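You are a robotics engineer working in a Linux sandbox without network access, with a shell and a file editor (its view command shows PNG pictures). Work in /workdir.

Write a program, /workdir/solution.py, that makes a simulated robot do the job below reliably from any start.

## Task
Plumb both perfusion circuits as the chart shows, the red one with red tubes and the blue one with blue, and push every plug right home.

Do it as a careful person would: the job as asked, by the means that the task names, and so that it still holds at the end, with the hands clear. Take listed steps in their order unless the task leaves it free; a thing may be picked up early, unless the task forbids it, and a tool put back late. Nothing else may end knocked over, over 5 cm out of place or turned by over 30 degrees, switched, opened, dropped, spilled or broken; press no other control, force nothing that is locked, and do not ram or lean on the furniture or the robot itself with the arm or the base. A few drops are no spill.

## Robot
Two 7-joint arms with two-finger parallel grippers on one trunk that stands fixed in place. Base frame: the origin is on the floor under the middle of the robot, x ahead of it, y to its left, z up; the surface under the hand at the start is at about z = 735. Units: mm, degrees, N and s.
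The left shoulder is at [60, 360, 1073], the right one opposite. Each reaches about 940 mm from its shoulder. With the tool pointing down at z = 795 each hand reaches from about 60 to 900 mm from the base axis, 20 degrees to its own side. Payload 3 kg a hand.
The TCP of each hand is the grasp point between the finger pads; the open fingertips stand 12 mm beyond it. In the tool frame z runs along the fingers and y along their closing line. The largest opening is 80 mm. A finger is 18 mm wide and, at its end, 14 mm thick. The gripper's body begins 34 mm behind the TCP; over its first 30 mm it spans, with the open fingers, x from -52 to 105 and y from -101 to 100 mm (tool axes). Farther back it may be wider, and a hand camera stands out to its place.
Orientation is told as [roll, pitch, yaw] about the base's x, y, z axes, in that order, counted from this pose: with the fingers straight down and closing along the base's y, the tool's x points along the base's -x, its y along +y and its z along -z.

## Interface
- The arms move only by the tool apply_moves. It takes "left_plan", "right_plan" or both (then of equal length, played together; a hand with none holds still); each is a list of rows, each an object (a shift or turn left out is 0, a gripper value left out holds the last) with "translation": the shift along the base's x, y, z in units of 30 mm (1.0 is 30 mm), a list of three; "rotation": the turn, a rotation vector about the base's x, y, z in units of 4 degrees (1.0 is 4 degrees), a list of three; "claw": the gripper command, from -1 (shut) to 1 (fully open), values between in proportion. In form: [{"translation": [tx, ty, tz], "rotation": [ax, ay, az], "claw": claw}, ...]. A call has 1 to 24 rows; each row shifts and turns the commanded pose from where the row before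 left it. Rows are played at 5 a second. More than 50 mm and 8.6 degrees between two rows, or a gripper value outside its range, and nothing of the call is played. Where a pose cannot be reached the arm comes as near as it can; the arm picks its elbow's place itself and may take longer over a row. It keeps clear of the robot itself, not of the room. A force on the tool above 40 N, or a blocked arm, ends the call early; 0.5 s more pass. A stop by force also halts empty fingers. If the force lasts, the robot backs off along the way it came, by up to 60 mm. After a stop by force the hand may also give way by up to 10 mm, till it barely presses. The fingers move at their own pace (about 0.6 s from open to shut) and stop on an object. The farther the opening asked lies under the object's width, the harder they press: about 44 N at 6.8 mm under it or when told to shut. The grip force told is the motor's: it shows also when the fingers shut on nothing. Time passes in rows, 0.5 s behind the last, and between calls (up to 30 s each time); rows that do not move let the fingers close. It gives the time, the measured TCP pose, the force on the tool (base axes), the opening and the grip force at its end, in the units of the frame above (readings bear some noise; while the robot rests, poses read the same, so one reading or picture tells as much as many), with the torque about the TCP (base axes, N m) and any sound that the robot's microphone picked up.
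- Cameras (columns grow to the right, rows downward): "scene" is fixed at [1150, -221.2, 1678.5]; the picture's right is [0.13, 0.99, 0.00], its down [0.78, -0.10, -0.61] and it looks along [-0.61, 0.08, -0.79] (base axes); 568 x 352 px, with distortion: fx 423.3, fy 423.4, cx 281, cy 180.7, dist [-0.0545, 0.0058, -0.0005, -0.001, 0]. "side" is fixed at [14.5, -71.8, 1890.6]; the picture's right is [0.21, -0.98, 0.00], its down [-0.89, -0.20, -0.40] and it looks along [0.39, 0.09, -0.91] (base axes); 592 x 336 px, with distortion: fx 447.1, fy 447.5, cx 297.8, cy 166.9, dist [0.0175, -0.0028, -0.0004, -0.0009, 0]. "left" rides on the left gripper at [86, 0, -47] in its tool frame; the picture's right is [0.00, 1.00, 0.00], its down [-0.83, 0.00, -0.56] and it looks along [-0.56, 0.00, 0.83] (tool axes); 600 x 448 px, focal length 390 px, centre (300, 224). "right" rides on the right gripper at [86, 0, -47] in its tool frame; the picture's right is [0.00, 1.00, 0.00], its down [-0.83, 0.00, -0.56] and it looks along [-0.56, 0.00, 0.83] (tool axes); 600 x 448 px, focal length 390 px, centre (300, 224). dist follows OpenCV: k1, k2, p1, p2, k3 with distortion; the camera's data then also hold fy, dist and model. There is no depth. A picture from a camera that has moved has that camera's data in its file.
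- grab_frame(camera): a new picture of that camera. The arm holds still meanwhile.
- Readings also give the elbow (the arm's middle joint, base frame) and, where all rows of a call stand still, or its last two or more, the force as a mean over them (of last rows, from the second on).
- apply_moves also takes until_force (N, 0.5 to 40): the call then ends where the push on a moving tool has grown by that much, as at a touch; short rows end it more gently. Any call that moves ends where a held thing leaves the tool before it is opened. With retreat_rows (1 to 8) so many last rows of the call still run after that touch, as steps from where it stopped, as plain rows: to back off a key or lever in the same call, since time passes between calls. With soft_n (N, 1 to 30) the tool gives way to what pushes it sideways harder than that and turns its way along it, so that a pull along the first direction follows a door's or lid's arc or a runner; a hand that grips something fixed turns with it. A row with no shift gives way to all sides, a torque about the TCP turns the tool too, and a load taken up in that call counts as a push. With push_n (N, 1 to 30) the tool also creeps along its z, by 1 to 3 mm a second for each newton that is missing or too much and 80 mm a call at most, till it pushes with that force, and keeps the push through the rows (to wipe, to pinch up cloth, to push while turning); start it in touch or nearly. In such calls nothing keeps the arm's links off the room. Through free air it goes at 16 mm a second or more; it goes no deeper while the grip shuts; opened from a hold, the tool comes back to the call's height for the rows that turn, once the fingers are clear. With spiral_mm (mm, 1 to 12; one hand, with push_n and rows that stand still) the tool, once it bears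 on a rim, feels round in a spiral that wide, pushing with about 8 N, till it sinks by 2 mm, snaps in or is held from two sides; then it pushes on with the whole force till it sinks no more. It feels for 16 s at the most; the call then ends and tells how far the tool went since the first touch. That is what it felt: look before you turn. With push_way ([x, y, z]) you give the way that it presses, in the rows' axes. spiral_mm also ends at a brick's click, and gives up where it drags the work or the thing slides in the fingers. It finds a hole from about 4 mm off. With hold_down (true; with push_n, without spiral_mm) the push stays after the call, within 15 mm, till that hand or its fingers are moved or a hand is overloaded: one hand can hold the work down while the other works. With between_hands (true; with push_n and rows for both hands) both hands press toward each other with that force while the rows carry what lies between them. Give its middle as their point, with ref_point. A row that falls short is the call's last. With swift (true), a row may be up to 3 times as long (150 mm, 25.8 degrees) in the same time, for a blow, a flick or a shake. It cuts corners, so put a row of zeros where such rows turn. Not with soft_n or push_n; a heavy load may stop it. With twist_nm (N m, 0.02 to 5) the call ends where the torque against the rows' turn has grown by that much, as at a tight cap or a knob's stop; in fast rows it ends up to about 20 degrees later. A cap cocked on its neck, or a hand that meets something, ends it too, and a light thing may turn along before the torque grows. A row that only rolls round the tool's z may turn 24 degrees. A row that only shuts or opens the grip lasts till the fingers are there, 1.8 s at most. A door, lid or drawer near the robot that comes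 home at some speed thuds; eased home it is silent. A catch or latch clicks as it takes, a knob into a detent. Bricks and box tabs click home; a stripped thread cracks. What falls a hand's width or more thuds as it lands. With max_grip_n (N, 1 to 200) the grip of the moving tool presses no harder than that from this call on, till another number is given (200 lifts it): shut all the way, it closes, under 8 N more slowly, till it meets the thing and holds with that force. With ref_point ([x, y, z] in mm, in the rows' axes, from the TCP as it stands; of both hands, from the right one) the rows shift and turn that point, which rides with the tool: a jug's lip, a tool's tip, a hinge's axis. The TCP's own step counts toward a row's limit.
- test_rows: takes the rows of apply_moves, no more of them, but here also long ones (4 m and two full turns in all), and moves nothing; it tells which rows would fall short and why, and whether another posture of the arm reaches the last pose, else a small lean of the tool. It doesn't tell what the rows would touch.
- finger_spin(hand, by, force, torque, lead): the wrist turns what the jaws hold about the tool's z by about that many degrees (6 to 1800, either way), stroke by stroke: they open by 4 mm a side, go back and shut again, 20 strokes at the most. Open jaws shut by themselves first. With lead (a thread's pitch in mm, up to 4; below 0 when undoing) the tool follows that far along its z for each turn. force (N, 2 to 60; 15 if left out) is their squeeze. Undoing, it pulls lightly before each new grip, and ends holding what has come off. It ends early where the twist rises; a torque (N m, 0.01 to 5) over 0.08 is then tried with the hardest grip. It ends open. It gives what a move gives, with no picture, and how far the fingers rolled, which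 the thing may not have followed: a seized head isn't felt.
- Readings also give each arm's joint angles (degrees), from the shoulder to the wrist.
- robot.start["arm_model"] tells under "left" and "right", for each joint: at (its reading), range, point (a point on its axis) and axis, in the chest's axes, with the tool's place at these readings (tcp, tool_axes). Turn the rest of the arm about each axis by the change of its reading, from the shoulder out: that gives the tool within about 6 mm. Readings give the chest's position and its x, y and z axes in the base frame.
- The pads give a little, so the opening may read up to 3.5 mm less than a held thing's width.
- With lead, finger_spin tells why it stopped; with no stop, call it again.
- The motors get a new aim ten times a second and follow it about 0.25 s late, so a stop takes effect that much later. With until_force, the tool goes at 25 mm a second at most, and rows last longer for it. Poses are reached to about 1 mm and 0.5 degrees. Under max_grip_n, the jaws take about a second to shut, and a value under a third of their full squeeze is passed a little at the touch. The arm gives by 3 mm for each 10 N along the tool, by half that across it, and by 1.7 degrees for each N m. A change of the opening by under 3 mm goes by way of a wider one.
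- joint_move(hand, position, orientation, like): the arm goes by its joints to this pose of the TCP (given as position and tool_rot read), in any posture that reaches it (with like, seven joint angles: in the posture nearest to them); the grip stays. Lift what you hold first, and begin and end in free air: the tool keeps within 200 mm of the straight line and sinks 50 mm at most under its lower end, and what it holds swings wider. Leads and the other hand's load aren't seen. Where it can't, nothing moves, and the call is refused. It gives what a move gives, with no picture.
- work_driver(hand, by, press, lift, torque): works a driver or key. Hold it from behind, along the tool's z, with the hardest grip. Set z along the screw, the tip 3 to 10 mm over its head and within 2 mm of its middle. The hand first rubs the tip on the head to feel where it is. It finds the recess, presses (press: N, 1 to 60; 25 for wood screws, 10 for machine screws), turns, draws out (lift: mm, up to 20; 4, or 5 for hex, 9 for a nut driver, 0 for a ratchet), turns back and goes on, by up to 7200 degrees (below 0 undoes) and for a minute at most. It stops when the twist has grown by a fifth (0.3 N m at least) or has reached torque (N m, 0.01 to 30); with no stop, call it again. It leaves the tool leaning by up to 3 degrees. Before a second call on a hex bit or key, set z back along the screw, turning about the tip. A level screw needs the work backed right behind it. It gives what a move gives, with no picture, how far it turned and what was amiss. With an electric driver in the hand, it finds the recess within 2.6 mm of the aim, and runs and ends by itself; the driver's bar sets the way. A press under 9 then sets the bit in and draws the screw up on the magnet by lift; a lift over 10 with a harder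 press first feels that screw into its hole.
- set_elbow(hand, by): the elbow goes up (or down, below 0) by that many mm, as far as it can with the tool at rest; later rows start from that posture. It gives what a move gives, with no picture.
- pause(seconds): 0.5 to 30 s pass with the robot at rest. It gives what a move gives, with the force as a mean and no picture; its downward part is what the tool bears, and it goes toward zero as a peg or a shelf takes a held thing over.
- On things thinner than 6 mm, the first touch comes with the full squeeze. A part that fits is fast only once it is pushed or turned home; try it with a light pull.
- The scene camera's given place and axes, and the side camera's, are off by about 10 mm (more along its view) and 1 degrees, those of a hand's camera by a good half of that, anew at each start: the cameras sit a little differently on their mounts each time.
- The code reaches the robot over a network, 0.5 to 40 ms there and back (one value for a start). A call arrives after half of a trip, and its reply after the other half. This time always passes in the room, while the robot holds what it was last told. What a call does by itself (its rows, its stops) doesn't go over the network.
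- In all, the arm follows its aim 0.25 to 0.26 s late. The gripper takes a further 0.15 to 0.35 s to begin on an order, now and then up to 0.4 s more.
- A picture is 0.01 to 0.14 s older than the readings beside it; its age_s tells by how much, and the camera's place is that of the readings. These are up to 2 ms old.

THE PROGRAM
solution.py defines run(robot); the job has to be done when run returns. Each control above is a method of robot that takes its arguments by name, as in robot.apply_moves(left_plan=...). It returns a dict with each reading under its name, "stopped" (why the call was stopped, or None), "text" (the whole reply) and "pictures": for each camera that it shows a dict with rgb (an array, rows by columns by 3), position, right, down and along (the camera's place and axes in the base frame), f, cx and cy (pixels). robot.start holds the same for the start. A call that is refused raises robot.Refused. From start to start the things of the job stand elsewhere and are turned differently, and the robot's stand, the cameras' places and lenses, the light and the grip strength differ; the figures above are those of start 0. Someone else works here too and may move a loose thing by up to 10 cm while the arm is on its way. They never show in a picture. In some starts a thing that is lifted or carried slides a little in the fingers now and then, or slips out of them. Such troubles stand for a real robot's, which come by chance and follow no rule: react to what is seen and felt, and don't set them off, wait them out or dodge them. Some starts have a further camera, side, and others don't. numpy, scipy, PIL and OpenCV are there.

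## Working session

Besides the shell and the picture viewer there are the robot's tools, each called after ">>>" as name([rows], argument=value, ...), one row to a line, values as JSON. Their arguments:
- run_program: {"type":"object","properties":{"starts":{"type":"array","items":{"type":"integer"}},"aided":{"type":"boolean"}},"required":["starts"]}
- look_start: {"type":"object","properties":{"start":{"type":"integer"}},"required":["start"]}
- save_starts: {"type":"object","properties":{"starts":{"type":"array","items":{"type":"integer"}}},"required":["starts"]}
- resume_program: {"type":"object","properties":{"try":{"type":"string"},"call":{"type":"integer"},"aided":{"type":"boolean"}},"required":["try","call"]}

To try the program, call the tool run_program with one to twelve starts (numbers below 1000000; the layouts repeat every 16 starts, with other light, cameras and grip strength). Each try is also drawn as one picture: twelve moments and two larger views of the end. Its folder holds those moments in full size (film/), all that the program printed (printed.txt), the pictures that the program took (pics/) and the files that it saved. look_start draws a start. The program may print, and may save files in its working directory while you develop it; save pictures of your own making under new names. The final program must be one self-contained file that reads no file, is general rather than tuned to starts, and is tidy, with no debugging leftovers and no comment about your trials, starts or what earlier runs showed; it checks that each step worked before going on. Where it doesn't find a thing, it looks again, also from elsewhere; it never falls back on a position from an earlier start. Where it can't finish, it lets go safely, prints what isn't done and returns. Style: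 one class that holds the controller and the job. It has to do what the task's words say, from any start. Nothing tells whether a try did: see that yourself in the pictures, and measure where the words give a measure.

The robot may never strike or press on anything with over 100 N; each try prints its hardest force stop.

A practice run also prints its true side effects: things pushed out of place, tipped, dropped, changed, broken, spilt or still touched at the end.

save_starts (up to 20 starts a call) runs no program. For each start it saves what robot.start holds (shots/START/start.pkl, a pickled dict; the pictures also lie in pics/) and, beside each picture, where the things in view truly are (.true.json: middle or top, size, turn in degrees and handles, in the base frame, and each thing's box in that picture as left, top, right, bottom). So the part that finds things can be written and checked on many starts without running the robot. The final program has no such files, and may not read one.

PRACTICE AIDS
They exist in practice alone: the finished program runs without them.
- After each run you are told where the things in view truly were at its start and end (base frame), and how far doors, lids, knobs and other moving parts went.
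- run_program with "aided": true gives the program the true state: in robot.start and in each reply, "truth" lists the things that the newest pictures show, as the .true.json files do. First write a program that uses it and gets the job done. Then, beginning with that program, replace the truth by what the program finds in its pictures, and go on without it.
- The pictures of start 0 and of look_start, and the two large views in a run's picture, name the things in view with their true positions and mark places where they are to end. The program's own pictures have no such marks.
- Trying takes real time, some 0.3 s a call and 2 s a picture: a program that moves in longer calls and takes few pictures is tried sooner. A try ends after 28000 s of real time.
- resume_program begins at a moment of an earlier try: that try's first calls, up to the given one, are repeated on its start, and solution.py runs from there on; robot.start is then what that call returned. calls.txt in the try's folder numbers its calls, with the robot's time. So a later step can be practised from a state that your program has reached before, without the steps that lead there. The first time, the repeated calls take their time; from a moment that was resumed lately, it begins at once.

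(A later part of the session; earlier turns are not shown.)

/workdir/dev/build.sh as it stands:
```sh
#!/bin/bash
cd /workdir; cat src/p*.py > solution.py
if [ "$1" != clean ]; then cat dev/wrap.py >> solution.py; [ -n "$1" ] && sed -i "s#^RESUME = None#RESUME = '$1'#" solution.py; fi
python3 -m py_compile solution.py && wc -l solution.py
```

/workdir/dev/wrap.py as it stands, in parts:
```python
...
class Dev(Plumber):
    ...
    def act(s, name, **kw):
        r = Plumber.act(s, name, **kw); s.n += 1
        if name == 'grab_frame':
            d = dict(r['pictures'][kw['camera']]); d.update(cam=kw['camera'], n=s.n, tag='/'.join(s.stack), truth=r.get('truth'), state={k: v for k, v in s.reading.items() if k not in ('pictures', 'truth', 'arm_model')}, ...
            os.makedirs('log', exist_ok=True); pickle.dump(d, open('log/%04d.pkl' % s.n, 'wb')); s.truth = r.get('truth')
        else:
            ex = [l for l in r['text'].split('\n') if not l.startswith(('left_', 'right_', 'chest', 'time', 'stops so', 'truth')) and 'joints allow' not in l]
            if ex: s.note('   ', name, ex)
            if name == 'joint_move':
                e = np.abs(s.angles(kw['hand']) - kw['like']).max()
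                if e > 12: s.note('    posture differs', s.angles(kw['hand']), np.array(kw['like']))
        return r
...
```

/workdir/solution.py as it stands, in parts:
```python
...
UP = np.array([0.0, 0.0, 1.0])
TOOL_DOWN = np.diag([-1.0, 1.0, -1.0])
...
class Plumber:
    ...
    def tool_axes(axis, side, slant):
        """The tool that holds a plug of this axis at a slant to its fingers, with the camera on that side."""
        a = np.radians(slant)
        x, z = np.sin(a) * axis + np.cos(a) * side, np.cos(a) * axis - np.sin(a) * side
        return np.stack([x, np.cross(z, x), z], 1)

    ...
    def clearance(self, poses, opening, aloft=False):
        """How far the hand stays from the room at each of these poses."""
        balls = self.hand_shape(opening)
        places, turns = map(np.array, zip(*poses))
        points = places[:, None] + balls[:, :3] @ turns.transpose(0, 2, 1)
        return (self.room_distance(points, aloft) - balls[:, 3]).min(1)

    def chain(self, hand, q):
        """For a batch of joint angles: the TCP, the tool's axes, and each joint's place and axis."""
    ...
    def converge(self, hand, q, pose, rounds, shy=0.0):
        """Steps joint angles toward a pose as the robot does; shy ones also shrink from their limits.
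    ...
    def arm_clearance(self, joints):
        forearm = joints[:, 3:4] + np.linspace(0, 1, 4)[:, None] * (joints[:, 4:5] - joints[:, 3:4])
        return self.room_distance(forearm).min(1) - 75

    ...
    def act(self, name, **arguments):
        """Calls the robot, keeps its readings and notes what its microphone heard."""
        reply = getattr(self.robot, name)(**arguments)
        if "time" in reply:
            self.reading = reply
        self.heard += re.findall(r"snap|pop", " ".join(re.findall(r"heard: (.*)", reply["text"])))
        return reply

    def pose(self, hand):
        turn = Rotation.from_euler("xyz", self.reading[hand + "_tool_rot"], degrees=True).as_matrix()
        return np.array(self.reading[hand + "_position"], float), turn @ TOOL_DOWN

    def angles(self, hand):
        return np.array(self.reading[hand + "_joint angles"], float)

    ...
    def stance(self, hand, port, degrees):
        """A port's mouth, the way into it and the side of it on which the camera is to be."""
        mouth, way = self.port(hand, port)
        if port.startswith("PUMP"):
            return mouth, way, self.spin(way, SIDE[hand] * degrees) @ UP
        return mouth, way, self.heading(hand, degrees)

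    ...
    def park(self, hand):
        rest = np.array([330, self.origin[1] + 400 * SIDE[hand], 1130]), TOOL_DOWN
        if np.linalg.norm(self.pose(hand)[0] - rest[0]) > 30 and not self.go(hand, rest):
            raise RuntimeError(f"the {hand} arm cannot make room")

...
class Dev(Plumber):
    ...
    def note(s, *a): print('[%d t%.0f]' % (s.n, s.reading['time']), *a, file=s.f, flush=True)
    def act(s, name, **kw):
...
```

```bash
cd /workdir && cat > dev/show.py <<'EOF'
import sys,re
for f in sys.argv[1:]:
    print('#####',f); out=''
    for l in open(f+'/dev.txt'):
        l=l.rstrip()
        if "'heard: snap', 'stopped in row 3" in l and 'it sank and bears' in l: continue
        if 'posture differs' in l: continue
        l=re.sub(r'array\(|\)|\(|\'|"','',l); l=re.sub(r'\s+',' ',l).replace('[ ','[').replace('., ',' ').replace('. ',' ').replace(', ',' ').replace('.]',']')
        l=l.replace("the force on the tool changed by as much as was asked; the commanded pose now lies on the row's line as far along as the tool got".replace("'",''),'FORCE')
        m=re.match(r'\[(\d+) t\d+\] (.*)',l)
        if not m: out+='\n'+l; continue
        if m[2].startswith('==='): out+='\n'+m[1]+' '+m[2][9:]
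        else: out+=' |'+m[2][:230]
    print(out)
EOF
python3 dev/show.py runs/013_start34 runs/013_start36
```

```text
##### runs/013_start34
 |cal True 8 [475.4 -50 735.4] 0.9956479835569858
25 left PUMP IN None cpu 10 |plugs 3 [-174 360 6]0.79 [-71 515 6]0.78 [-119 271 6]0.76 [-49 328 6]0.75 [116 334 6]0.70 [199 405 6]0.70 [172 245 6]0.67 [241 361 6]0.66 |plan 177 0.4s [-174.1 359.9 6.4] slant 45 skew 0 cost 0.2 pitch 45 stance 15 tail 0 lee 26 [12 8 -2 148 3 45 2] |picked [-174.5 360.1 6.6] fit 0.81 0.91 w 11.6 F [0.8 0.4 -0.1] [13.2 -0 24.9] 44.9 truealong,side -0.0 0.2 |insert depth 9.4 side 0.0 lat -0.3 w 11.6 [41 32 0 123 -99 41 -56]
50 left FEED PUMP IN cpu 23 |plugs 3 [-190 88 11]0.85 |tube PUMP IN [-190.4 88 11 ] [-0.86 0.02 -0.51] 1.00 |plan 59 0.4s [-190.4 88  11 ] slant 45 skew 0 cost 0.2 pitch 0 stance 100 tail None lee 16 [48 -10 3 149 7 45 44] |picked [-190.5 87.8 10.6] fit 0.87 0.97 w 12.3 F [-0.5 -0.6 0.7] [13.4 0 21.1] 45.0 truealong,side -0.3 0.2 |insert depth 8.2 side 0.5 lat 0.4 w 12.2 [21 29 -9 119 68 56 -140]
71 right PUMP IN None cpu 40 |plugs 3 [-152 423 6]0.76 [-169 300 6]0.73 [-91 336 6]0.72 [-102 264 6]0.70 [137 461 6]0.67 [121 281 6]0.66 [195 391 6]0.62 [183 325 6]0.56 |plan 192 0.4s [-152.3 423.4 6.3] slant 45 skew 0 cost 0.2 pitch 45 stance 15 tail 0 lee 19 [-16 8 -3 148 -5 44 -7] |picked [-152.5 423.7 6.3] fit 0.78 0.92 w 11.7 F [-0.2 0.1 -0.3] [12.7 0 26.1] 45.1 truealong,side -26.2 0.5 |insert depth 9.6 side -0.2 lat 0.3 w 11.7 [26 26 3 132 -114 35 -50]
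95 right FEED PUMP IN cpu 50 |plugs 3 [-177 134 2]0.79 |tube PUMP IN [-176.8 134 1.7] [-0.7 -0.3 -0.65] 1.00 |plan 48 0.3s [-176.8 134  1.7] slant 45 skew 0 cost 0.2 pitch 0 stance 100 tail None lee 13 [140 70 -105 152 67 80 -36] |picked [-177 134.2 1 ] fit 0.81 0.93 w 12.6 F [-0.5 0.2 0.2] [13.8 -0 22.8] 44.7 truealong,side -10.2 -13.6 |insert depth 8.2 side 0.3 lat -0.6 w 12.6 [60 56 -67 119 90 96 -151]
117 left PUMP OUT None cpu 61 |plugs 3 [-52 323 6]0.76 [-119 271 6]0.75 [-71 515 6]0.75 [172 245 6]0.71 [200 405 6]0.71 [237 362 6]0.70 |plan 103 2.0s [199.6 405.1 6.4] slant 45 skew 0 cost 0.2 pitch 45 stance 0 tail 0 lee 12 [19 24 -16 131 64 13 102] |picked [199.8 405.4 6.5] fit 0.77 0.94 w 11.5 F [0.2 -0.4 -0.1] [12.4 -0 26.7] 45.2 truealong,side 0.1 1.2 |insert depth 9.0 side -1.6 lat 0.0 w 11.5 [34 34 6 119 -108 30 -42]
143 right PUMP OUT None cpu 73 |plugs 3 [-169 301 7]0.75 [-91 335 6]0.73 [-103 264 6]0.73 [121 280 6]0.67 [195 391 6]0.60 [182 324 6]0.48 |plan 104 0.5s [-169.3 300.6 6.6] slant 45 skew 0 cost 0.2 pitch 45 stance 0 tail 0 lee 22 [4 -3 -2 147 -0 57 0] |picked [-169.5 300.6 6.6] fit 0.78 0.92 w 11.6 F [-0.3 -1.1 0.5] [12.7 -0 26.4] 45.0 truealong,side -67.3 0.5 |insert depth 9.5 side 0.2 lat 0.1 w 11.6 [30 28 -0 128 -125 25 -30]
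168 left TRAP IN PUMP OUT cpu 82 |plugs 3 [-180 -15 2]0.84 |tube PUMP OUT [-179.9 -15.1 1.6] [-0.82 -0.17 -0.55] 1.00 |plan 41 0.3s [-179.9 -15.1 1.6] slant 45 skew 0 cost 0.2 pitch 0 stance 0 tail None lee 19 [72 2 -16 136 7 44 63] |apply_moves [stopped in row 5 left hand: FORCE] |short [3.3 0.3 4.7] [63 28 -4 132 33 27 41] [0.6 0.2 1.5] |picked [-180.1 -15.3 1.1] fit 0.87 0.94 w 11.8 F [1.3 -2.0 2.8] [14.7 0 28.9] 45.3 truealong,side -0.3 0.3 |insert depth 8.5 side -0.7 lat 0.1 w 11.8 [118 58 -63 142 -21 -11 99]
190 right TRAP IN PUMP OUT cpu 95 |plugs 3 [-191 37 2]0.84 |tube PUMP OUT [-190.9 36.6 2.2] [-0.9 0.02 -0.43] 1.00 |plan 44 0.3s [-190.9 36.6 2.2] slant 45 skew 0 cost 0.2 pitch 0 stance 0 tail None lee 22 [-29 -46 74 150 54 67 5] |picked [-191.1 36.8 2 ] fit 0.85 0.96 w 11.7 F [-0.5 -0.2 -0.1] [14.7 0 23.7] 45.0 truealong,side -73.1 -39.3 |insert depth 8.5 side -0.4 lat -0.5 w 11.7 [-52 -73 122 137 132 11 -35]
213 left TRAP OUT None cpu 106 |plugs 3 [-119 271 6]0.80 [-52 323 6]0.77 [237 361 6]0.71 [171 245 6]0.67 |plan 39 9.6s [-52  323.4 6.3] slant 50 skew 0 cost 0.8 pitch 25 stance -12 tail 68 lee 13 [9 4 0 137 5 56 11] |picked [-52.2 323.1 6.1] fit 0.77 0.95 w 11.5 F [-0.8 -0.1 -0.7] [14.3 0 23.7] 49.8 truealong,side -0.6 -0.8 |insert depth 8.8 side 0.5 lat 0.1 w 11.5 [-55 -67 125 141 47 -1 55]
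239 left CHIP IN TRAP OUT cpu 124 |plugs 3 [-119 270 6]0.86 [-52 256 17]0.77 |tube TRAP OUT [-118.5 269.9 6.4] [-0.99 0.11 0.0] 0.94 |tube TRAP OUT [-51.9 255.9 17.3] [-0.15 0.55 -0.82] 1.00 |plan 65 0.9s [-51.9 255.9 17.3] slant 40 skew 0 cost 1.2 pitch 0 stance -15 tail None lee 16 [-55 -67 76 149 69 78 -100] |picked [-52 255.8 17 ] fit 0.90 0.94 w 11.7 F [0.2 0.6 0.4] [12.8 0 23 ] 40.0 truealong,side 0.7 1.4 |insert depth 7.8 side -0.8 lat 0.4 w 11.7 [-74 -47 147 125 136 -24 -42] |apply_moves [left hand out of reach approached as far as the arm can: row 10 row 10: joint 5 6 at its end 1 is at the shoulder; short by 15.0 mm and 4.0 degrees] |short [0.1 0.2 -40.8] [-68 -28 133 124 164 -33 -83] [-1.0 0.5 -0.5]
260 right TRAP OUT None cpu 133 |plugs 3 [-91 336 6]0.73 [-113 260 6]0.71 [195 390 6]0.62 [173 316 6]0.49 |plan 53 4.6s [-91  335.7 6.2] slant 55 skew 0 cost 1.8 pitch 45 stance -12 tail 60 lee 12 [-7 -4 1 149 2 49 4] |picked [-91 335.8 5.9] fit 0.75 0.97 w 11.7 F [0.0 0.2 -0.5] [16 0 23.2] 55.1 truealong,side 36.6 0.6 |insert depth 8.5 side -0.5 lat -0.6 w 11.7 [104 37 -57 145 -109 24 -182]
286 right CHIP IN TRAP OUT cpu 145 |!!! setback no free way for the arm |apply_moves [right hand out of reach approached as far as the arm can: row 2 row 2: joint 5 6 at its end 1 is at the shoulder; short by 7.0 mm and 1.0 degrees] |short [14.7 -4.9 -76.1] [129 31 -91 131 -164 -33 -138] [0.5 0.3 -0.2]
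288 right CHIP IN TRAP OUT cpu 145 |plugs 3 [-114 260 6]0.82 [68 246 1]0.74 [53 94 56]0.42 |tube TRAP OUT [-113.8 259.8 6.3] [-0.99 0.17 -0.01] 0.50 |tube TRAP OUT [68.3 245.9 1.2] [0.24 -0.73 -0.64] 1.00 |plan 11 1.5s [68.3 245.9 1.2] slant 50 skew 0 cost 6.8 pitch 0 stance -15 tail None lee 4 [-76 -71 82 143 79 73 -130] |picked [69.2 246.2 1 ] fit 0.78 0.87 w 12.0 F [-0.5 0.2 0.1] [14.5 0 25.3] 50.3 truealong,side 83.8 21.7 |insert depth 8.0 side -0.3 lat -0.8 w 12.0 [-50 -63 134 142 138 -10 -25] |apply_moves [right hand out of reach approached as far as the arm can: row 13 row 13: joint 5 6 at its end 1 is at the shoulder; short by 7.0 mm and 2.0 degrees]
309 left CHIP OUT None cpu 152 |!!! setback the arm refused a move
311 left CHIP OUT None cpu 152 |!!! setback the arm refused a move
313 right CHIP OUT None cpu 153 |plugs 3 [-113 260 6]0.72 [173 316 6]0.48 |plan 4 0.5s None |!!! setback no plug can be brought there
323 right CHIP OUT None cpu 156 |plugs 3 [-113 260 6]0.73 [173 316 6]0.48 |plan 4 0.7s None |!!! setback no plug can be brought there |END 12 cpu 160
##### runs/013_start36
 |apply_moves [head pan tilt: [-2.5 50.3]] |joint_move [head pan tilt: [-2.5 50.3]] |apply_moves [head pan tilt: [-2.5 50.3]] |joint_move [head pan tilt: [-2.5 50.3]] |joint_move [head pan tilt: [-2.5 50.3]] |joint_move [head pan tilt: [-2.5 50.3]] |joint_move [head pan tilt: [-2.5 50.3]] |joint_move [head pan tilt: [-2.5 50.3]] |joint_move [head pan tilt: [-2.5 50.3]] |joint_move [head pan tilt: [-2.5 50.3]] |joint_move [head pan tilt: [-2.5 50.3]] |joint_move [head pan tilt: [-2.5 50.3]] |joint_move [head pan tilt: [-2.5 50.3]] |joint_move [head pan tilt: [-2.5 50.3]] |cal True 8 [576.4 -50.3 735 ] 1.0010456744173868
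25 left PUMP IN None cpu 10 |joint_move [head pan tilt: [-2.5 50.3]] |joint_move [head pan tilt: [-2.5 50.3]] |joint_move [head pan tilt: [-2.5 50.3]] |joint_move [head pan tilt: [-2.5 50.3]] |plugs 3 [86 206 17]0.84 [-201 249 6]0.84 [-50 334 6]0.83 [-188 394 6]0.83 [-69 296 6]0.80 [102 436 6]0.80 |plan 136 1.3s [-187.6 394.3 6.4] slant 45 skew 0 cost 0.2 pitch 45 stance 15 tail 0 lee 18 [-1 11 1 144 4 46 5] |apply_moves [head pan tilt: [-2.5 50.3]] |joint_move [head pan tilt: [-2.5 50.3]] |apply_moves [head pan tilt: [-2.5 50.3]] |apply_moves [head pan tilt: [-2.5 50.3]] |apply_moves [head pan tilt: [-2.5 50.3]] |apply_moves [head pan tilt: [-2.5 50.3]] |picked [-187.6 394.5 6.3] fit 0.89 0.97 w 11.8 F [0.1 -0.4 -1.5] [11.5 0 25.7] 44.9 truealong,side -0.1 -0.3 |apply_moves [head pan tilt: [-2.5 50.3]] |apply_moves [head pan tilt: [-2.5 50.3]] |joint_move [head pan tilt: [-2.5 50.3]] |joint_move [head pan tilt: [-2.5 50.3]] |apply_moves [head pan tilt: [-2.5 50.3]] |apply_moves [head pan tilt: [-2.5 50.3]] |insert depth 8.4 side 0.3 lat 0.3 w 11.8 [35 40 -3 107 -94 30 -68] |apply_moves [head pan tilt: [-2.5 50.3]] |apply_moves [head pan tilt: [-2.5 50.3]]
50 left FEED PUMP IN cpu 22 |joint_move [head pan tilt: [-2.5 50.3]] |joint_move [head pan tilt: [-2.5 50.3]] |joint_move [head pan tilt: [-2.5 50.3]] |plugs 3 [-190 72 2]0.90 [-202 249 7]0.83 [-136 117 49]0.43 |tube PUMP IN [-190.1 71.7 2.1] [-0.87 -0.06 -0.48] 1.00 |tube PUMP IN [-136.4 117.2 49.3] [-0.06 0.54 0.84] 1.00 |plan 47 0.5s [-190.1 71.7 2.1] slant 45 skew 0 cost 0.2 pitch 0 stance 100 tail None lee 28 [42 4 0 134 6 47 42] |apply_moves [head pan tilt: [-2.5 50.3]] |joint_move [head pan tilt: [-2.5 50.3]] |apply_moves [head pan tilt: [-2.5 50.3]] |apply_moves [head pan tilt: [-2.5 50.3]] |apply_moves [head pan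 tilt: [-2.5 50.3]] |apply_moves [head pan tilt: [-2.5 50.3]] |picked [-190 71.7 2.1] fit 0.91 0.97 w 12.7 F [0.5 0.0 0.1] [14 -0 22.9] 44.9 truealong,side -0.2 0.5 |apply_moves [head pan tilt: [-2.5 50.3]] |apply_moves [head pan tilt: [-2.5 50.3]] |apply_moves [head pan tilt: [-2.5 50.3]] |insert depth 7.8 side -0.8 lat -0.0 w 12.7 [-12 44 26 100 38 48 -121] |apply_moves [head pan tilt: [-2.5 50.3]] |apply_moves [head pan tilt: [-2.5 50.3]]
71 right PUMP IN None cpu 44 |joint_move [head pan tilt: [-2.5 50.3]] |joint_move [head pan tilt: [-2.5 50.3]] |joint_move [head pan tilt: [-2.5 50.3]] |joint_move [head pan tilt: [-2.5 50.3]] |plugs 3 [-76 454 6]0.86 [-167 297 6]0.84 [-157 252 6]0.84 [172 481 7]0.83 [-77 328 6]0.83 [133 283 6]0.79 [124 320 6]0.79 [188 330 6]0.71 |plan 193 1.0s [-167.3 296.8 6.4] slant 45 skew 0 cost 0.2 pitch 45 stance 15 tail 0 lee 11 [-47 5 48 138 -2 59 7] |apply_moves [head pan tilt: [-2.5 50.3]] |joint_move [head pan tilt: [-2.5 50.3]] |apply_moves [head pan tilt: [-2.5 50.3]] |apply_moves [head pan tilt: [-2.5 50.3]] |apply_moves [head pan tilt: [-2.5 50.3]] |apply_moves [head pan tilt: [-2.5 50.3]] |picked [-167.3 296.6 6.4] fit 0.84 0.94 w 12.1 F [-0.7 0.3 -0.4] [12.7 -0 25.3] 44.9 truealong,side -5.3 -0.5 |apply_moves [head pan tilt: [-2.5 50.3]] |apply_moves [head pan tilt: [-2.5 50.3]] |joint_move [head pan tilt: [-2.5 50.3]] |joint_move [head pan tilt: [-2.5 50.3]] |apply_moves [head pan tilt: [-2.5 50.3]] |apply_moves [head pan tilt: [-2.5 50.3]] |insert depth 6.9 side -0.4 lat -0.5 w 12.1 [16 36 7 116 -112 31 -62] |apply_moves [head pan tilt: [-2.5 50.3]] |apply_moves [head pan tilt: [-2.5 50.3]]
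96 right FEED PUMP IN cpu 59 |joint_move [head pan tilt: [-2.5 50.3]] |joint_move [head pan tilt: [-2.5 50.3]] |joint_move [head pan tilt: [-2.5 50.3]] |plugs 3 [-194 87 18]0.93 [-156 252 6]0.67 |tube PUMP IN [-194.2 86.9 18.3] [-0.91 0.03 -0.41] 1.00 |plan 60 0.4s [-194.2 86.9 18.3] slant 45 skew 0 cost 0.2 pitch 0 stance 100 tail None lee 28 [34 -6 -4 145 5 48 28] |apply_moves [head pan tilt: [-2.5 50.3]] |joint_move [head pan tilt: [-2.5 50.3]] |apply_moves [head pan tilt: [-2.5 50.3]] |apply_moves [head pan tilt: [-2.5 50.3]] |apply_moves [head pan tilt: [-2.5 50.3]] |apply_moves [head pan tilt: [-2.5 50.3]] |picked [-194.3 86.8 18.2] fit 0.93 0.98 w 12.4 F [0.1 -0.8 0.2] [14.7 -0 24 ] 44.8 truealong,side -32.1 -35.2 |apply_moves [head pan tilt: [-2.5 50.3]] |apply_moves [head pan tilt: [-2.5 50.3]] |apply_moves [head pan tilt: [-2.5 50.3]] |insert depth 7.1 side -1.0 lat 1.6 w 12.3 [-7 40 9 99 46 61 -131] |apply_moves [head pan tilt: [-2.5 50.3]] |apply_moves [head pan tilt: [-2.5 50.3]]
117 left PUMP OUT None cpu 73 |joint_move [head pan tilt: [-2.5 50.3]] |joint_move [head pan tilt: [-2.5 50.3]] |joint_move [head pan tilt: [-2.5 50.3]] |joint_move [head pan tilt: [-2.5 50.3]] |plugs 3 [-69 295 6]0.83 [-49 334 6]0.83 [86 206 17]0.83 [-201 249 6]0.79 |plan 65 3.7s [-201.1 248.9 6.3] slant 55 skew 0 cost 1.8 pitch 45 stance 0 tail 0 lee 28 [20 -6 2 143 6 57 15] |apply_moves [head pan tilt: [-2.5 50.3]] |joint_move [head pan tilt: [-2.5 50.3]] |apply_moves [head pan tilt: [-2.5 50.3]] |apply_moves [head pan tilt: [-2.5 50.3]] |apply_moves [head pan tilt: [-2.5 50.3]] |apply_moves [head pan tilt: [-2.5 50.3]] |picked [-201.4 249.3 6.2] fit 0.86 0.92 w 11.8 F [0.2 0.5 0.1] [16.1 0 23 ] 54.8 truealong,side 0.8 0.7 |apply_moves [head pan tilt: [-2.5 50.3]] |apply_moves [head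 pan tilt: [-2.5 50.3]] |joint_move [head pan tilt: [-2.5 50.3]] |joint_move [head pan tilt: [-2.5 50.3]] |apply_moves [head pan tilt: [-2.5 50.3]] |apply_moves [head pan tilt: [-2.5 50.3]] |insert depth 7.6 side -0.7 lat 0.5 w 11.8 [35 43 -5 103 -74 15 -78] |apply_moves [head pan tilt: [-2.5 50.3]] |apply_moves [head pan tilt: [-2.5 50.3]]
142 right PUMP OUT None cpu 85 |joint_move [head pan tilt: [-2.5 50.3]] |joint_move [head pan tilt: [-2.5 50.3]] |joint_move [head pan tilt: [-2.5 50.3]] |joint_move [head pan tilt: [-2.5 50.3]] |plugs 3 [-76 454 6]0.85 [-77 328 6]0.84 [172 481 7]0.84 [-157 252 6]0.81 [133 283 6]0.76 [188 331 6]0.67 |plan 132 12.0s [171.9 481.4 7.1] slant 55 skew 0 cost 1.8 pitch 45 stance 0 tail 0 lee 10 [-37 36 24 111 -42 26 -131] |apply_moves [head pan tilt: [-2.5 50.3]] |joint_move [head pan tilt: [-2.5 50.3]] |apply_moves [head pan tilt: [-2.5 50.3]] |apply_moves [head pan tilt: [-2.5 50.3]] |apply_moves [head pan tilt: [-2.5 50.3]] |apply_moves [head pan tilt: [-2.5 50.3]] |picked [171.8 481.5 7.8] fit 0.85 0.99 w 12.0 F [0.6 0.3 0.3] [15.8 -0 22.1] 55.1 truealong,side -135.6 1.5 |apply_moves [head pan tilt: [-2.5 50.3]] |apply_moves [head pan tilt: [-2.5 50.3]] |joint_move [head pan tilt: [-2.5 50.3]] |apply_moves [head pan tilt: [-2.5 50.3]] |apply_moves [head pan tilt: [-2.5 50.3]] |insert depth 8.6 side -0.3 lat 0.2 w 12.0 [22 38 -1 111 -91 11 -72] |apply_moves [head pan tilt: [-2.5 50.3]] |apply_moves [head pan tilt: [-2.5 50.3]]
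166 left TRAP IN PUMP OUT cpu 109 |joint_move [head pan tilt: [-2.5 50.3]] |joint_move [head pan tilt: [-2.5 50.3]] |joint_move [head pan tilt: [-2.5 50.3]] |joint_move [head pan tilt: [-2.5 50.3]] |plugs 3 [-188 28 1]0.88 [-43 17 66]0.43 |tube PUMP OUT [-188.5 28 1 ] [-0.86 -0.06 -0.5] 1.00 |tube PUMP OUT [-43.4 17.3 66.2] [-0.77 -0.51 0.38] 1.00 |plan 47 0.3s [-188.5 28  1 ] slant 45 skew 0 cost 0.2 pitch 0 stance 0 tail None lee 21 [49 8 -4 128 7 48 45] |apply_moves [head pan tilt: [-2.5 50.3]] |joint_move [head pan tilt: [-2.5 50.3]] |apply_moves [head pan tilt: [-2.5 50.3]] |apply_moves [head pan tilt: [-2.5 50.3]] |apply_moves [head pan tilt: [-2.5 50.3]] |apply_moves [head pan tilt: [-2.5 50.3]] |picked [-188.4 28 1 ] fit 0.91 0.99 w 11.9 F [0.7 -0.6 -0.3] [14.5 -0 22.9] 45.1 truealong,side 0.4 0.7 |apply_moves [head pan tilt: [-2.5 50.3]] |apply_moves [head pan tilt: [-2.5 50.3]] |apply_moves [head pan tilt: [-2.5 50.3]] |insert depth 8.4 side -0.4 lat 0.3 w 11.9 [98 59 -58 128 -23 -12 92] |apply_moves [head pan tilt: [-2.5 50.3]] |apply_moves [head pan tilt: [-2.5 50.3]]
188 right TRAP IN PUMP OUT cpu 124 |joint_move [head pan tilt: [-2.5 50.3]] |joint_move [head pan tilt: [-2.5 50.3]] |joint_move [head pan tilt: [-2.5 50.3]] |joint_move [head pan tilt: [-2.5 50.3]] |plugs 3 [-188 48 2]0.89 |tube PUMP OUT [-187.8 47.7 1.6] [-0.85 -0.05 -0.52] 1.00 |plan 46 0.3s [-187.8 47.7 1.6] slant 45 skew 0 cost 0.2 pitch 0 stance 0 tail None lee 25 [-52 -46 85 138 54 67 -7] |apply_moves [head pan tilt: [-2.5 50.3]] |joint_move [head pan tilt: [-2.5 50.3]] |apply_moves [head pan tilt: [-2.5 50.3]] |apply_moves [head pan tilt: [-2.5 50.3]] |apply_moves [head pan tilt: [-2.5 50.3]] |apply_moves [head pan tilt: [-2.5 50.3]] |picked [-188.1 47.5 1.2] fit 0.91 0.95 w 12.0 F [-0.5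 0.8 0.2] [14.9 -0 23 ] 44.9 truealong,side -16.4 -13.5 |apply_moves [head pan tilt: [-2.5 50.3]] |apply_moves [head pan tilt: [-2.5 50.3]] |apply_moves [head pan tilt: [-2.5 50.3]] |insert depth 7.6 side -0.2 lat 0.4 w 12.0 [-68 -77 119 126 127 17 -39] |apply_moves [head pan tilt: [-2.5 50.3]] |apply_moves [head pan tilt: [-2.5 50.3]]
210 left TRAP OUT None cpu 137 |joint_move [head pan tilt: [-2.5 50.3]] |joint_move [head pan tilt: [-2.5 50.3]] |joint_move [head pan tilt: [-2.5 50.3]] |joint_move [head pan tilt: [-2.5 50.3]] |plugs 3 [-69 296 7]0.82 [-50 334 6]0.81 |plan 33 16.4s [-49.7 334.3 6.4] slant 55 skew 0 cost 1.8 pitch 0 stance -12 tail 68 lee 14 [10 18 0 119 -1 58 -1] |apply_moves [head pan tilt: [-2.5 50.3]] |joint_move [head pan tilt: [-2.5 50.3]] |apply_moves [head pan tilt: [-2.5 50.3]] |apply_moves [head pan tilt: [-2.5 50.3]] |apply_moves [head pan tilt: [-2.5 50.3]] |apply_moves [head pan tilt: [-2.5 50.3]] |picked [-49.8 333.9 6.2] fit 0.85 0.96 w 11.6 F [0.7 -0.2 -1.3] [16 0 23.5] 54.8 truealong,side 0.9 0.7 |apply_moves [head pan tilt: [-2.5 50.3]] |apply_moves [head pan tilt: [-2.5 50.3]] |joint_move [head pan tilt: [-2.5 50.3]] |joint_move [head pan tilt: [-2.5 50.3]] |apply_moves [head pan tilt: [-2.5 50.3]] |apply_moves [head pan tilt: [-2.5 50.3]] |apply_moves [head pan tilt: [-2.5 50.3]] |insert depth 8.0 side -0.1 lat 0.3 w 11.6 [-67 -78 124 125 66 -0 34] |apply_moves [head pan tilt: [-2.5 50.3]] |apply_moves [head pan tilt: [-2.5 50.3]]
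236 left CHIP IN TRAP OUT cpu 160 |joint_move [head pan tilt: [-2.5 50.3]] |joint_move [head pan tilt: [-2.5 50.3]] |joint_move [head pan tilt: [-2.5 50.3]] |plugs 3 [-55 255 15]0.90 [-70 296 7]0.88 |tube TRAP OUT [-54.6 255 14.7] [-0.15 0.53 -0.83] 0.97 |tube TRAP OUT [-70 295.9 6.8] [-0.95 0.3 0.02] 0.72 |plan 60 0.3s [-54.6 255  14.7] slant 45 skew 0 cost 0.2 pitch 0 stance -15 tail None lee 18 [105 64 -96 134 71 77 -103] |apply_moves [head pan tilt: [-2.5 50.3]] |joint_move [head pan tilt: [-2.5 50.3]] |joint_move [head pan tilt: [-2.5 50.3]] |apply_moves [head pan tilt: [-2.5 50.3]] |apply_moves [head pan tilt: [-2.5 50.3]] |apply_moves [head pan tilt: [-2.5 50.3]] |apply_moves [head pan tilt: [-2.5 50.3]] |picked [-54.8 254.9 14.8] fit 0.88 0.88 w 12.0 F [-0.6 0.4 -0.2] [14.7 -0 22.9] 44.8 truealong,side 0.6 0.2 |apply_moves [head pan tilt: [-2.5 50.3]] |apply_moves [head pan tilt: [-2.5 50.3]] |apply_moves [head pan tilt: [-2.5 50.3]] |insert depth 7.8 side -0.9 lat 0.6 w 12.0 [124 72 -56 135 74 10 31] |apply_moves [head pan tilt: [-2.5 50.3]] |apply_moves [head pan tilt: [-2.5 50.3]]
258 right TRAP OUT None cpu 169 |!!! setback no free way for the arm |apply_moves [head pan tilt: [-2.5 50.3]] |apply_moves [head pan tilt: [-2.5 50.3]]
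260 right TRAP OUT None cpu 170 |joint_move [head pan tilt: [-2.5 50.3]] |joint_move [head pan tilt: [-2.5 50.3]] |joint_move [head pan tilt: [-2.5 50.3]] |joint_move [head pan tilt: [-2.5 50.3]] |joint_move [head pan tilt: [-2.5 50.3]] |plugs 3 [-76 454 6]0.86 [-158 252 6]0.84 [133 283 6]0.78 [188 330 6]0.66 |plan 66 5.9s [-157.5 251.6 6.4] slant 55 skew 0 cost 1.8 pitch 45 stance -12 tail 60 lee 9 [7 -3 -1 140 4 58 10] |apply_moves [head pan tilt: [-2.5 50.3]] |joint_move [head pan tilt: [-2.5 50.3]] |apply_moves [head pan tilt: [-2.5 50.3]] |apply_moves [head pan tilt: [-2.5 50.3]] |apply_moves [head pan tilt: [-2.5 50.3]] |apply_moves [head pan tilt: [-2.5 50.3]] |picked [-157.5 251.5 6.5] fit 0.86 0.91 w 12.1 F [0.0 -0.7 0.3] [15.1 0 22.3] 55.0 truealong,side 0.9 0.6 |apply_moves [head pan tilt: [-2.5 50.3]] |apply_moves [head pan tilt: [-2.5 50.3]] |joint_move [head pan tilt: [-2.5 50.3]] |joint_move [head pan tilt: [-2.5 50.3]] |apply_moves [head pan tilt: [-2.5 50.3]] |apply_moves [head pan tilt: [-2.5 50.3]] |apply_moves [head pan tilt: [-2.5 50.3]] |insert depth 8.0 side 0.5 lat 0.3 w 12.1 [-82 -64 130 142 30 -24 57] |apply_moves [head pan tilt: [-2.5 50.3]] |apply_moves [head pan tilt: [-2.5 50.3]]
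287 right CHIP IN TRAP OUT cpu 187 |joint_move [head pan tilt: [-2.5 50.3]] |joint_move [head pan tilt: [-2.5 50.3]] |joint_move [head pan tilt: [-2.5 50.3]] |plugs 3 [-77 254 1]0.86 |tube TRAP OUT [-76.7 254.4 1.2] [-0.25 -0.62 -0.74] 1.00 |plan 50 0.3s [-76.7 254.4 1.2] slant 45 skew 0 cost 0.2 pitch 0 stance -15 tail None lee 18 [-79 -65 82 140 68 76 -106] |apply_moves [head pan tilt: [-2.5 50.3]] |joint_move [head pan tilt: [-2.5 50.3]] |apply_moves [head pan tilt: [-2.5 50.3]] |apply_moves [head pan tilt: [-2.5 50.3]] |apply_moves [head pan tilt: [-2.5 50.3]] |apply_moves [head pan tilt: [-2.5 50.3]] |picked [-76.8 254.3 1 ] fit 0.92 0.97 w 11.7 F [0.0 -0.2 0.2] [14.7 0 23 ] 45.1 truealong,side 0.2 -0.0 |apply_moves [head pan tilt: [-2.5 50.3]] |apply_moves [head pan tilt: [-2.5 50.3]] |apply_moves [head pan tilt: [-2.5 50.3]] |insert depth 7.8 side 0.7 lat 0.5 w 11.6 [-64 -66 128 136 126 1 -27] |apply_moves [head pan tilt: [-2.5 50.3]] |apply_moves [head pan tilt: [-2.5 50.3]]
308 left CHIP OUT None cpu 193 |joint_move [head pan tilt: [-2.5 50.3]] |joint_move [head pan tilt: [-2.5 50.3]] |joint_move [head pan tilt: [-2.5 50.3]] |joint_move [head pan tilt: [-2.5 50.3]] |joint_move [head pan tilt: [-2.5 50.3]] |plugs 3 [-69 295 6]0.86 |plan 4 0.5s None |!!! setback no plug can be brought there |apply_moves [head pan tilt: [-2.5 50.3]] |apply_moves [head pan tilt: [-2.5 50.3]]
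318 left CHIP OUT None cpu 197 |joint_move [head pan tilt: [-2.5 50.3]] |joint_move [head pan tilt: [-2.5 50.3]] |joint_move [head pan tilt: [-2.5 50.3]] |plugs 3 [-69 296 7]0.79 [-115 93 74]0.50 |plan 4 0.9s None |!!! setback no plug can be brought there |apply_moves [head pan tilt: [-2.5 50.3]] |apply_moves [head pan tilt: [-2.5 50.3]]
326 right CHIP OUT None cpu 204 |joint_move [head pan tilt: [-2.5 50.3]] |joint_move [head pan tilt: [-2.5 50.3]] |joint_move [head pan tilt: [-2.5 50.3]] |joint_move [head pan tilt: [-2.5 50.3]] |plugs 3 [-77 453 6]0.83 [188 330 6]0.65 [-117 93 74]0.46 |plan 46 52.9s [-76.5 453.4 6.3] slant 55 skew 0 cost 1.8 pitch 25 stance -22 tail 95 lee 11 [6 22 -17 126 -3 45 -32] |apply_moves [head pan tilt: [-2.5 50.3]] |joint_move [head pan tilt: [-2.5 50.3]] |apply_moves [head pan tilt: [-2.5 50.3]] |apply_moves [head pan tilt: [-2.5 50.3]] |apply_moves [head pan tilt: [-2.5 50.3]] |apply_moves [head pan tilt: [-2.5 50.3]] |picked [-76.4 453.4 6.1] fit 0.86 0.91 w 12.0 F [-0.1 -0.5 0.6] [16 -0 22.7] 55.0 truealong,side -98.4 41.2 |apply_moves [head pan tilt: [-2.5 50.3]] |apply_moves [head pan tilt: [-2.5 50.3]] |joint_move [head pan tilt: [-2.5 50.3]] |apply_moves [head pan tilt: [-2.5 50.3]] |apply_moves [head pan tilt: [-2.5 50.3]] |apply_moves [head pan tilt: [-2.5 50.3]] |insert depth 7.0 side 0.0 lat 0.5 w 12.0 [-68 -65 132 157 38 -20 68] |apply_moves [head pan tilt: [-2.5 50.3]] |apply_moves [head pan tilt: [-2.5 50.3]]
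351 right WASTE CHIP OUT cpu 264 |joint_move [head pan tilt: [-2.5 50.3]] |joint_move [head pan tilt: [-2.5 50.3]] |joint_move [head pan tilt: [-2.5 50.3]] |plugs 3 [-43 333 1]0.91 |tube CHIP OUT [-42.8 332.6 1.4] [0.09 -0.79 -0.61] 1.00 |plan 57 0.3s [-42.8 332.6 1.4] slant 45 skew 0 cost 0.2 pitch 0 stance 85 tail None lee 31 [1 6 -0 143 -6 31 -91] |apply_moves [head pan tilt: [-2.5 50.3]] |joint_move [head pan tilt: [-2.5 50.3]] |apply_moves [head pan tilt: [-2.5 50.3]] |apply_moves [head pan tilt: [-2.5 50.3]] |apply_moves [head pan tilt: [-2.5 50.3]] |apply_moves [head pan tilt: [-2.5 50.3]] |picked [-42.8 332.7 1.4] fit 0.94 0.99 w 12.0 F [0.3 -0.4 -0.5] [15.2 0 22.4] 45.0 truealong,side -212.6 -114.3 |apply_moves [head pan tilt: [-2.5 50.3]] |apply_moves [head pan tilt: [-2.5 50.3]] |insert depth 8.6 side -1.1 lat 1.5 w 11.9 [-19 22 23 134 66 42 -141] |apply_moves [head pan tilt: [-2.5 50.3]] |apply_moves [head pan tilt: [-2.5 50.3]] |joint_move [head pan tilt: [-2.5 50.3]] |END 14 cpu 270
```

```bash
cd /workdir && sed -i "s/'stops so', 'truth'))/'stops so', 'truth', 'head pan'))/" dev/wrap.py && grep -n -i -E "^(32[2-5]) |refus" runs/013_start42/calls.txt | cut -c1-400; sed -n 305,316p runs/013_start34/calls.txt | cut -c1-300; grep -i refus runs/013_start*/printed.txt | head
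```

```text
322:322 827.0 s apply_moves
323:323 827.9 s apply_moves
324:324 831.2 s joint_move
325:325 832.3 s apply_moves
305 715.6 s grab_frame
306 716.7 s apply_moves
307 720.1 s apply_moves
308 721.2 s apply_moves
309 724.6 s apply_moves
310 725.5 s apply_moves
311 729.0 s apply_moves
312 729.9 s apply_moves
313 732.4 s apply_moves
314 734.5 s joint_move
315 738.2 s joint_move
316 740.5 s joint_move
runs/013_start34/printed.txt:red CHIP OUT: the arm refused a move
runs/013_start34/printed.txt:red CHIP OUT: the arm refused a move
runs/013_start42/printed.txt:red CHIP OUT: the arm refused a move
```

```bash
cd /workdir && cat > dev/exp2.py <<'EOF'
def run(robot):
    s=Dev(robot); s.origin=np.array([475.4,-50,735.]); rng=np.random.default_rng(1)
    def jm(hand,q,tag):
        now=s.angles(hand); tcp,tool,_,_=s.chain(hand,np.linspace(now,q,21)); line=np.linspace(tcp[0],tcp[-1],21)
        rot=Rotation.from_matrix(tool[-1]@TOOL_DOWN).as_euler('xyz',degrees=True)
        info='%s %s -> %s stray %.0f sag %.0f xmin %.0f'%(tag,now.round().astype(int),np.round(q).astype(int),np.linalg.norm(tcp-line,axis=1).max(),tcp[:,2].min()-line[:,2].min(),tcp[:,0].min())
        try: s.act('joint_move',hand=hand,position=tcp[-1].tolist(),orientation=rot.tolist(),like=list(map(float,q))); s.aim[hand]=s.pose(hand); s.note('ok',info); return True
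        except robot.Refused as e: s.note('REF',info,str(e)[:400]); return False
    s.park('right'); s.park('left'); hand='left'
    for i in range(14):
        port=('CHIP IN','TRAP OUT','CHIP OUT')[i%3]; m,w,n=s.stance(hand,port,-15)
        turn=s.tool_axes(w,n,(45,30,10)[i//3%3]); pose=(m+230*UP,turn)
        seeds=[0,0,0,120,0,60,-45]+rng.normal(size=(200,7))*[55,35,55,15,85,25,90]
        q,l=s.converge(hand,np.clip(seeds,*s.model[hand]['range'].T),pose,40,shy=1)
        good=np.where((l>3)&(np.abs(q[:,4])>90))[0]
        if not len(good): continue
        goal=q[rng.choice(good)]; rest=s.angles(hand)
        for a,b in((rest,goal),(goal,rest)):
            tcp,tool,J,_=s.chain(hand,np.linspace(a,b,21))
            if s.clearance(zip(tcp,tool),80,aloft=True).min()<0 or s.arm_clearance(J).min()<0: s.note('skip'); break
            if not jm(hand,b,'whole'):
                for k in (1,2,3): jm(hand,a+(b-a)*k/3,'hop%d'%k)
EOF
dev/build.sh && cat dev/exp2.py >> solution.py
```

```text
999 solution.py
```

>>> run_program(starts=[34])

```text
start 34: the program ran to its end; ended at 26 s after 6 calls; force stops 0; side effects: none; picture: runs/014_start34/film.png
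truly, at the start (base frame, mm): red tube middle [502.0, 208.0, 739.0]; red plug middle [372.0, 219.0, 741.0], turned -95.0 degrees; red plug middle [633.0, 196.0, 741.0], turned -95.0 degrees; red tube middle [572.0, 298.0, 739.0]; red plug middle [442.0, 281.0, 742.0], turned -82.0 degrees; red plug middle [703.0, 311.0, 741.0], turned -87.0 degrees; red tube middle [447.0, 295.0, 739.0]; red plug middle [316.0, 309.0, 741.0], turned -95.0 degrees; red plug middle [577.0, 285.0, 741.0], turned -93.0 degrees; red tube middle [541.0, 410.0, 739.0]; red plug middle [419.0, 460.0, 741.0], turned -112.0 degrees; red plug middle [662.0, 361.0, 741.0], turned -112.0 degrees; blue tube middle [515.0, -348.0, 740.0]; blue plug middle [387.0, -318.0, 742.0], turned -104.0 degrees; blue plug middle [643.0, -373.0, 741.0], turned -99.0 degrees; blue tube middle [451.0, -340.0, 739.0]
truly, at the end (base frame, mm): red tube middle [502.0, 208.0, 739.0]; red plug middle [372.0, 219.0, 741.0], turned -95.0 degrees; red plug middle [633.0, 196.0, 741.0], turned -95.0 degrees; red tube middle [572.0, 298.0, 739.0]; red plug middle [442.0, 281.0, 742.0], turned -82.0 degrees; red plug middle [703.0, 311.0, 741.0], turned -87.0 degrees; red tube middle [447.0, 295.0, 739.0]; red plug middle [316.0, 309.0, 741.0], turned -95.0 degrees; red plug middle [577.0, 285.0, 741.0], turned -93.0 degrees; red tube middle [541.0, 410.0, 739.0]; red plug middle [419.0, 460.0, 741.0], turned -112.0 degrees; red plug middle [662.0, 361.0, 741.0], turned -112.0 degrees; blue tube middle [515.0, -348.0, 740.0]; blue plug middle [387.0, -318.0, 742.0], turned -104.0 degrees; blue plug middle [643.0, -373.0, 741.0], turned -99.0 degrees; blue tube middle [451.0, -340.0, 739.0]
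```

```bash
cd /workdir && cut -c1-600 runs/014_start34/dev.txt
```

```text
[3 t10] ok whole [  2 -55   0 155   0  80   2] -> [ 147  -78  -75  140 -111  113  115] stray 160 sag 0 xmin 324
[4 t15] ok whole [ 147  -78  -75  140 -111  114  115] -> [  2 -55   0 155   0  80   2] stray 161 sag 0 xmin 324
[4 t15] skip
[5 t21] ok whole [  2 -55   0 155   0  80   2] -> [ 147  -78  -75  140 -111  113  115] stray 160 sag 0 xmin 324
[6 t26] ok whole [ 147  -78  -75  140 -111  114  115] -> [  2 -55   0 155   0  80   2] stray 160 sag 0 xmin 324
[6 t26] skip
```

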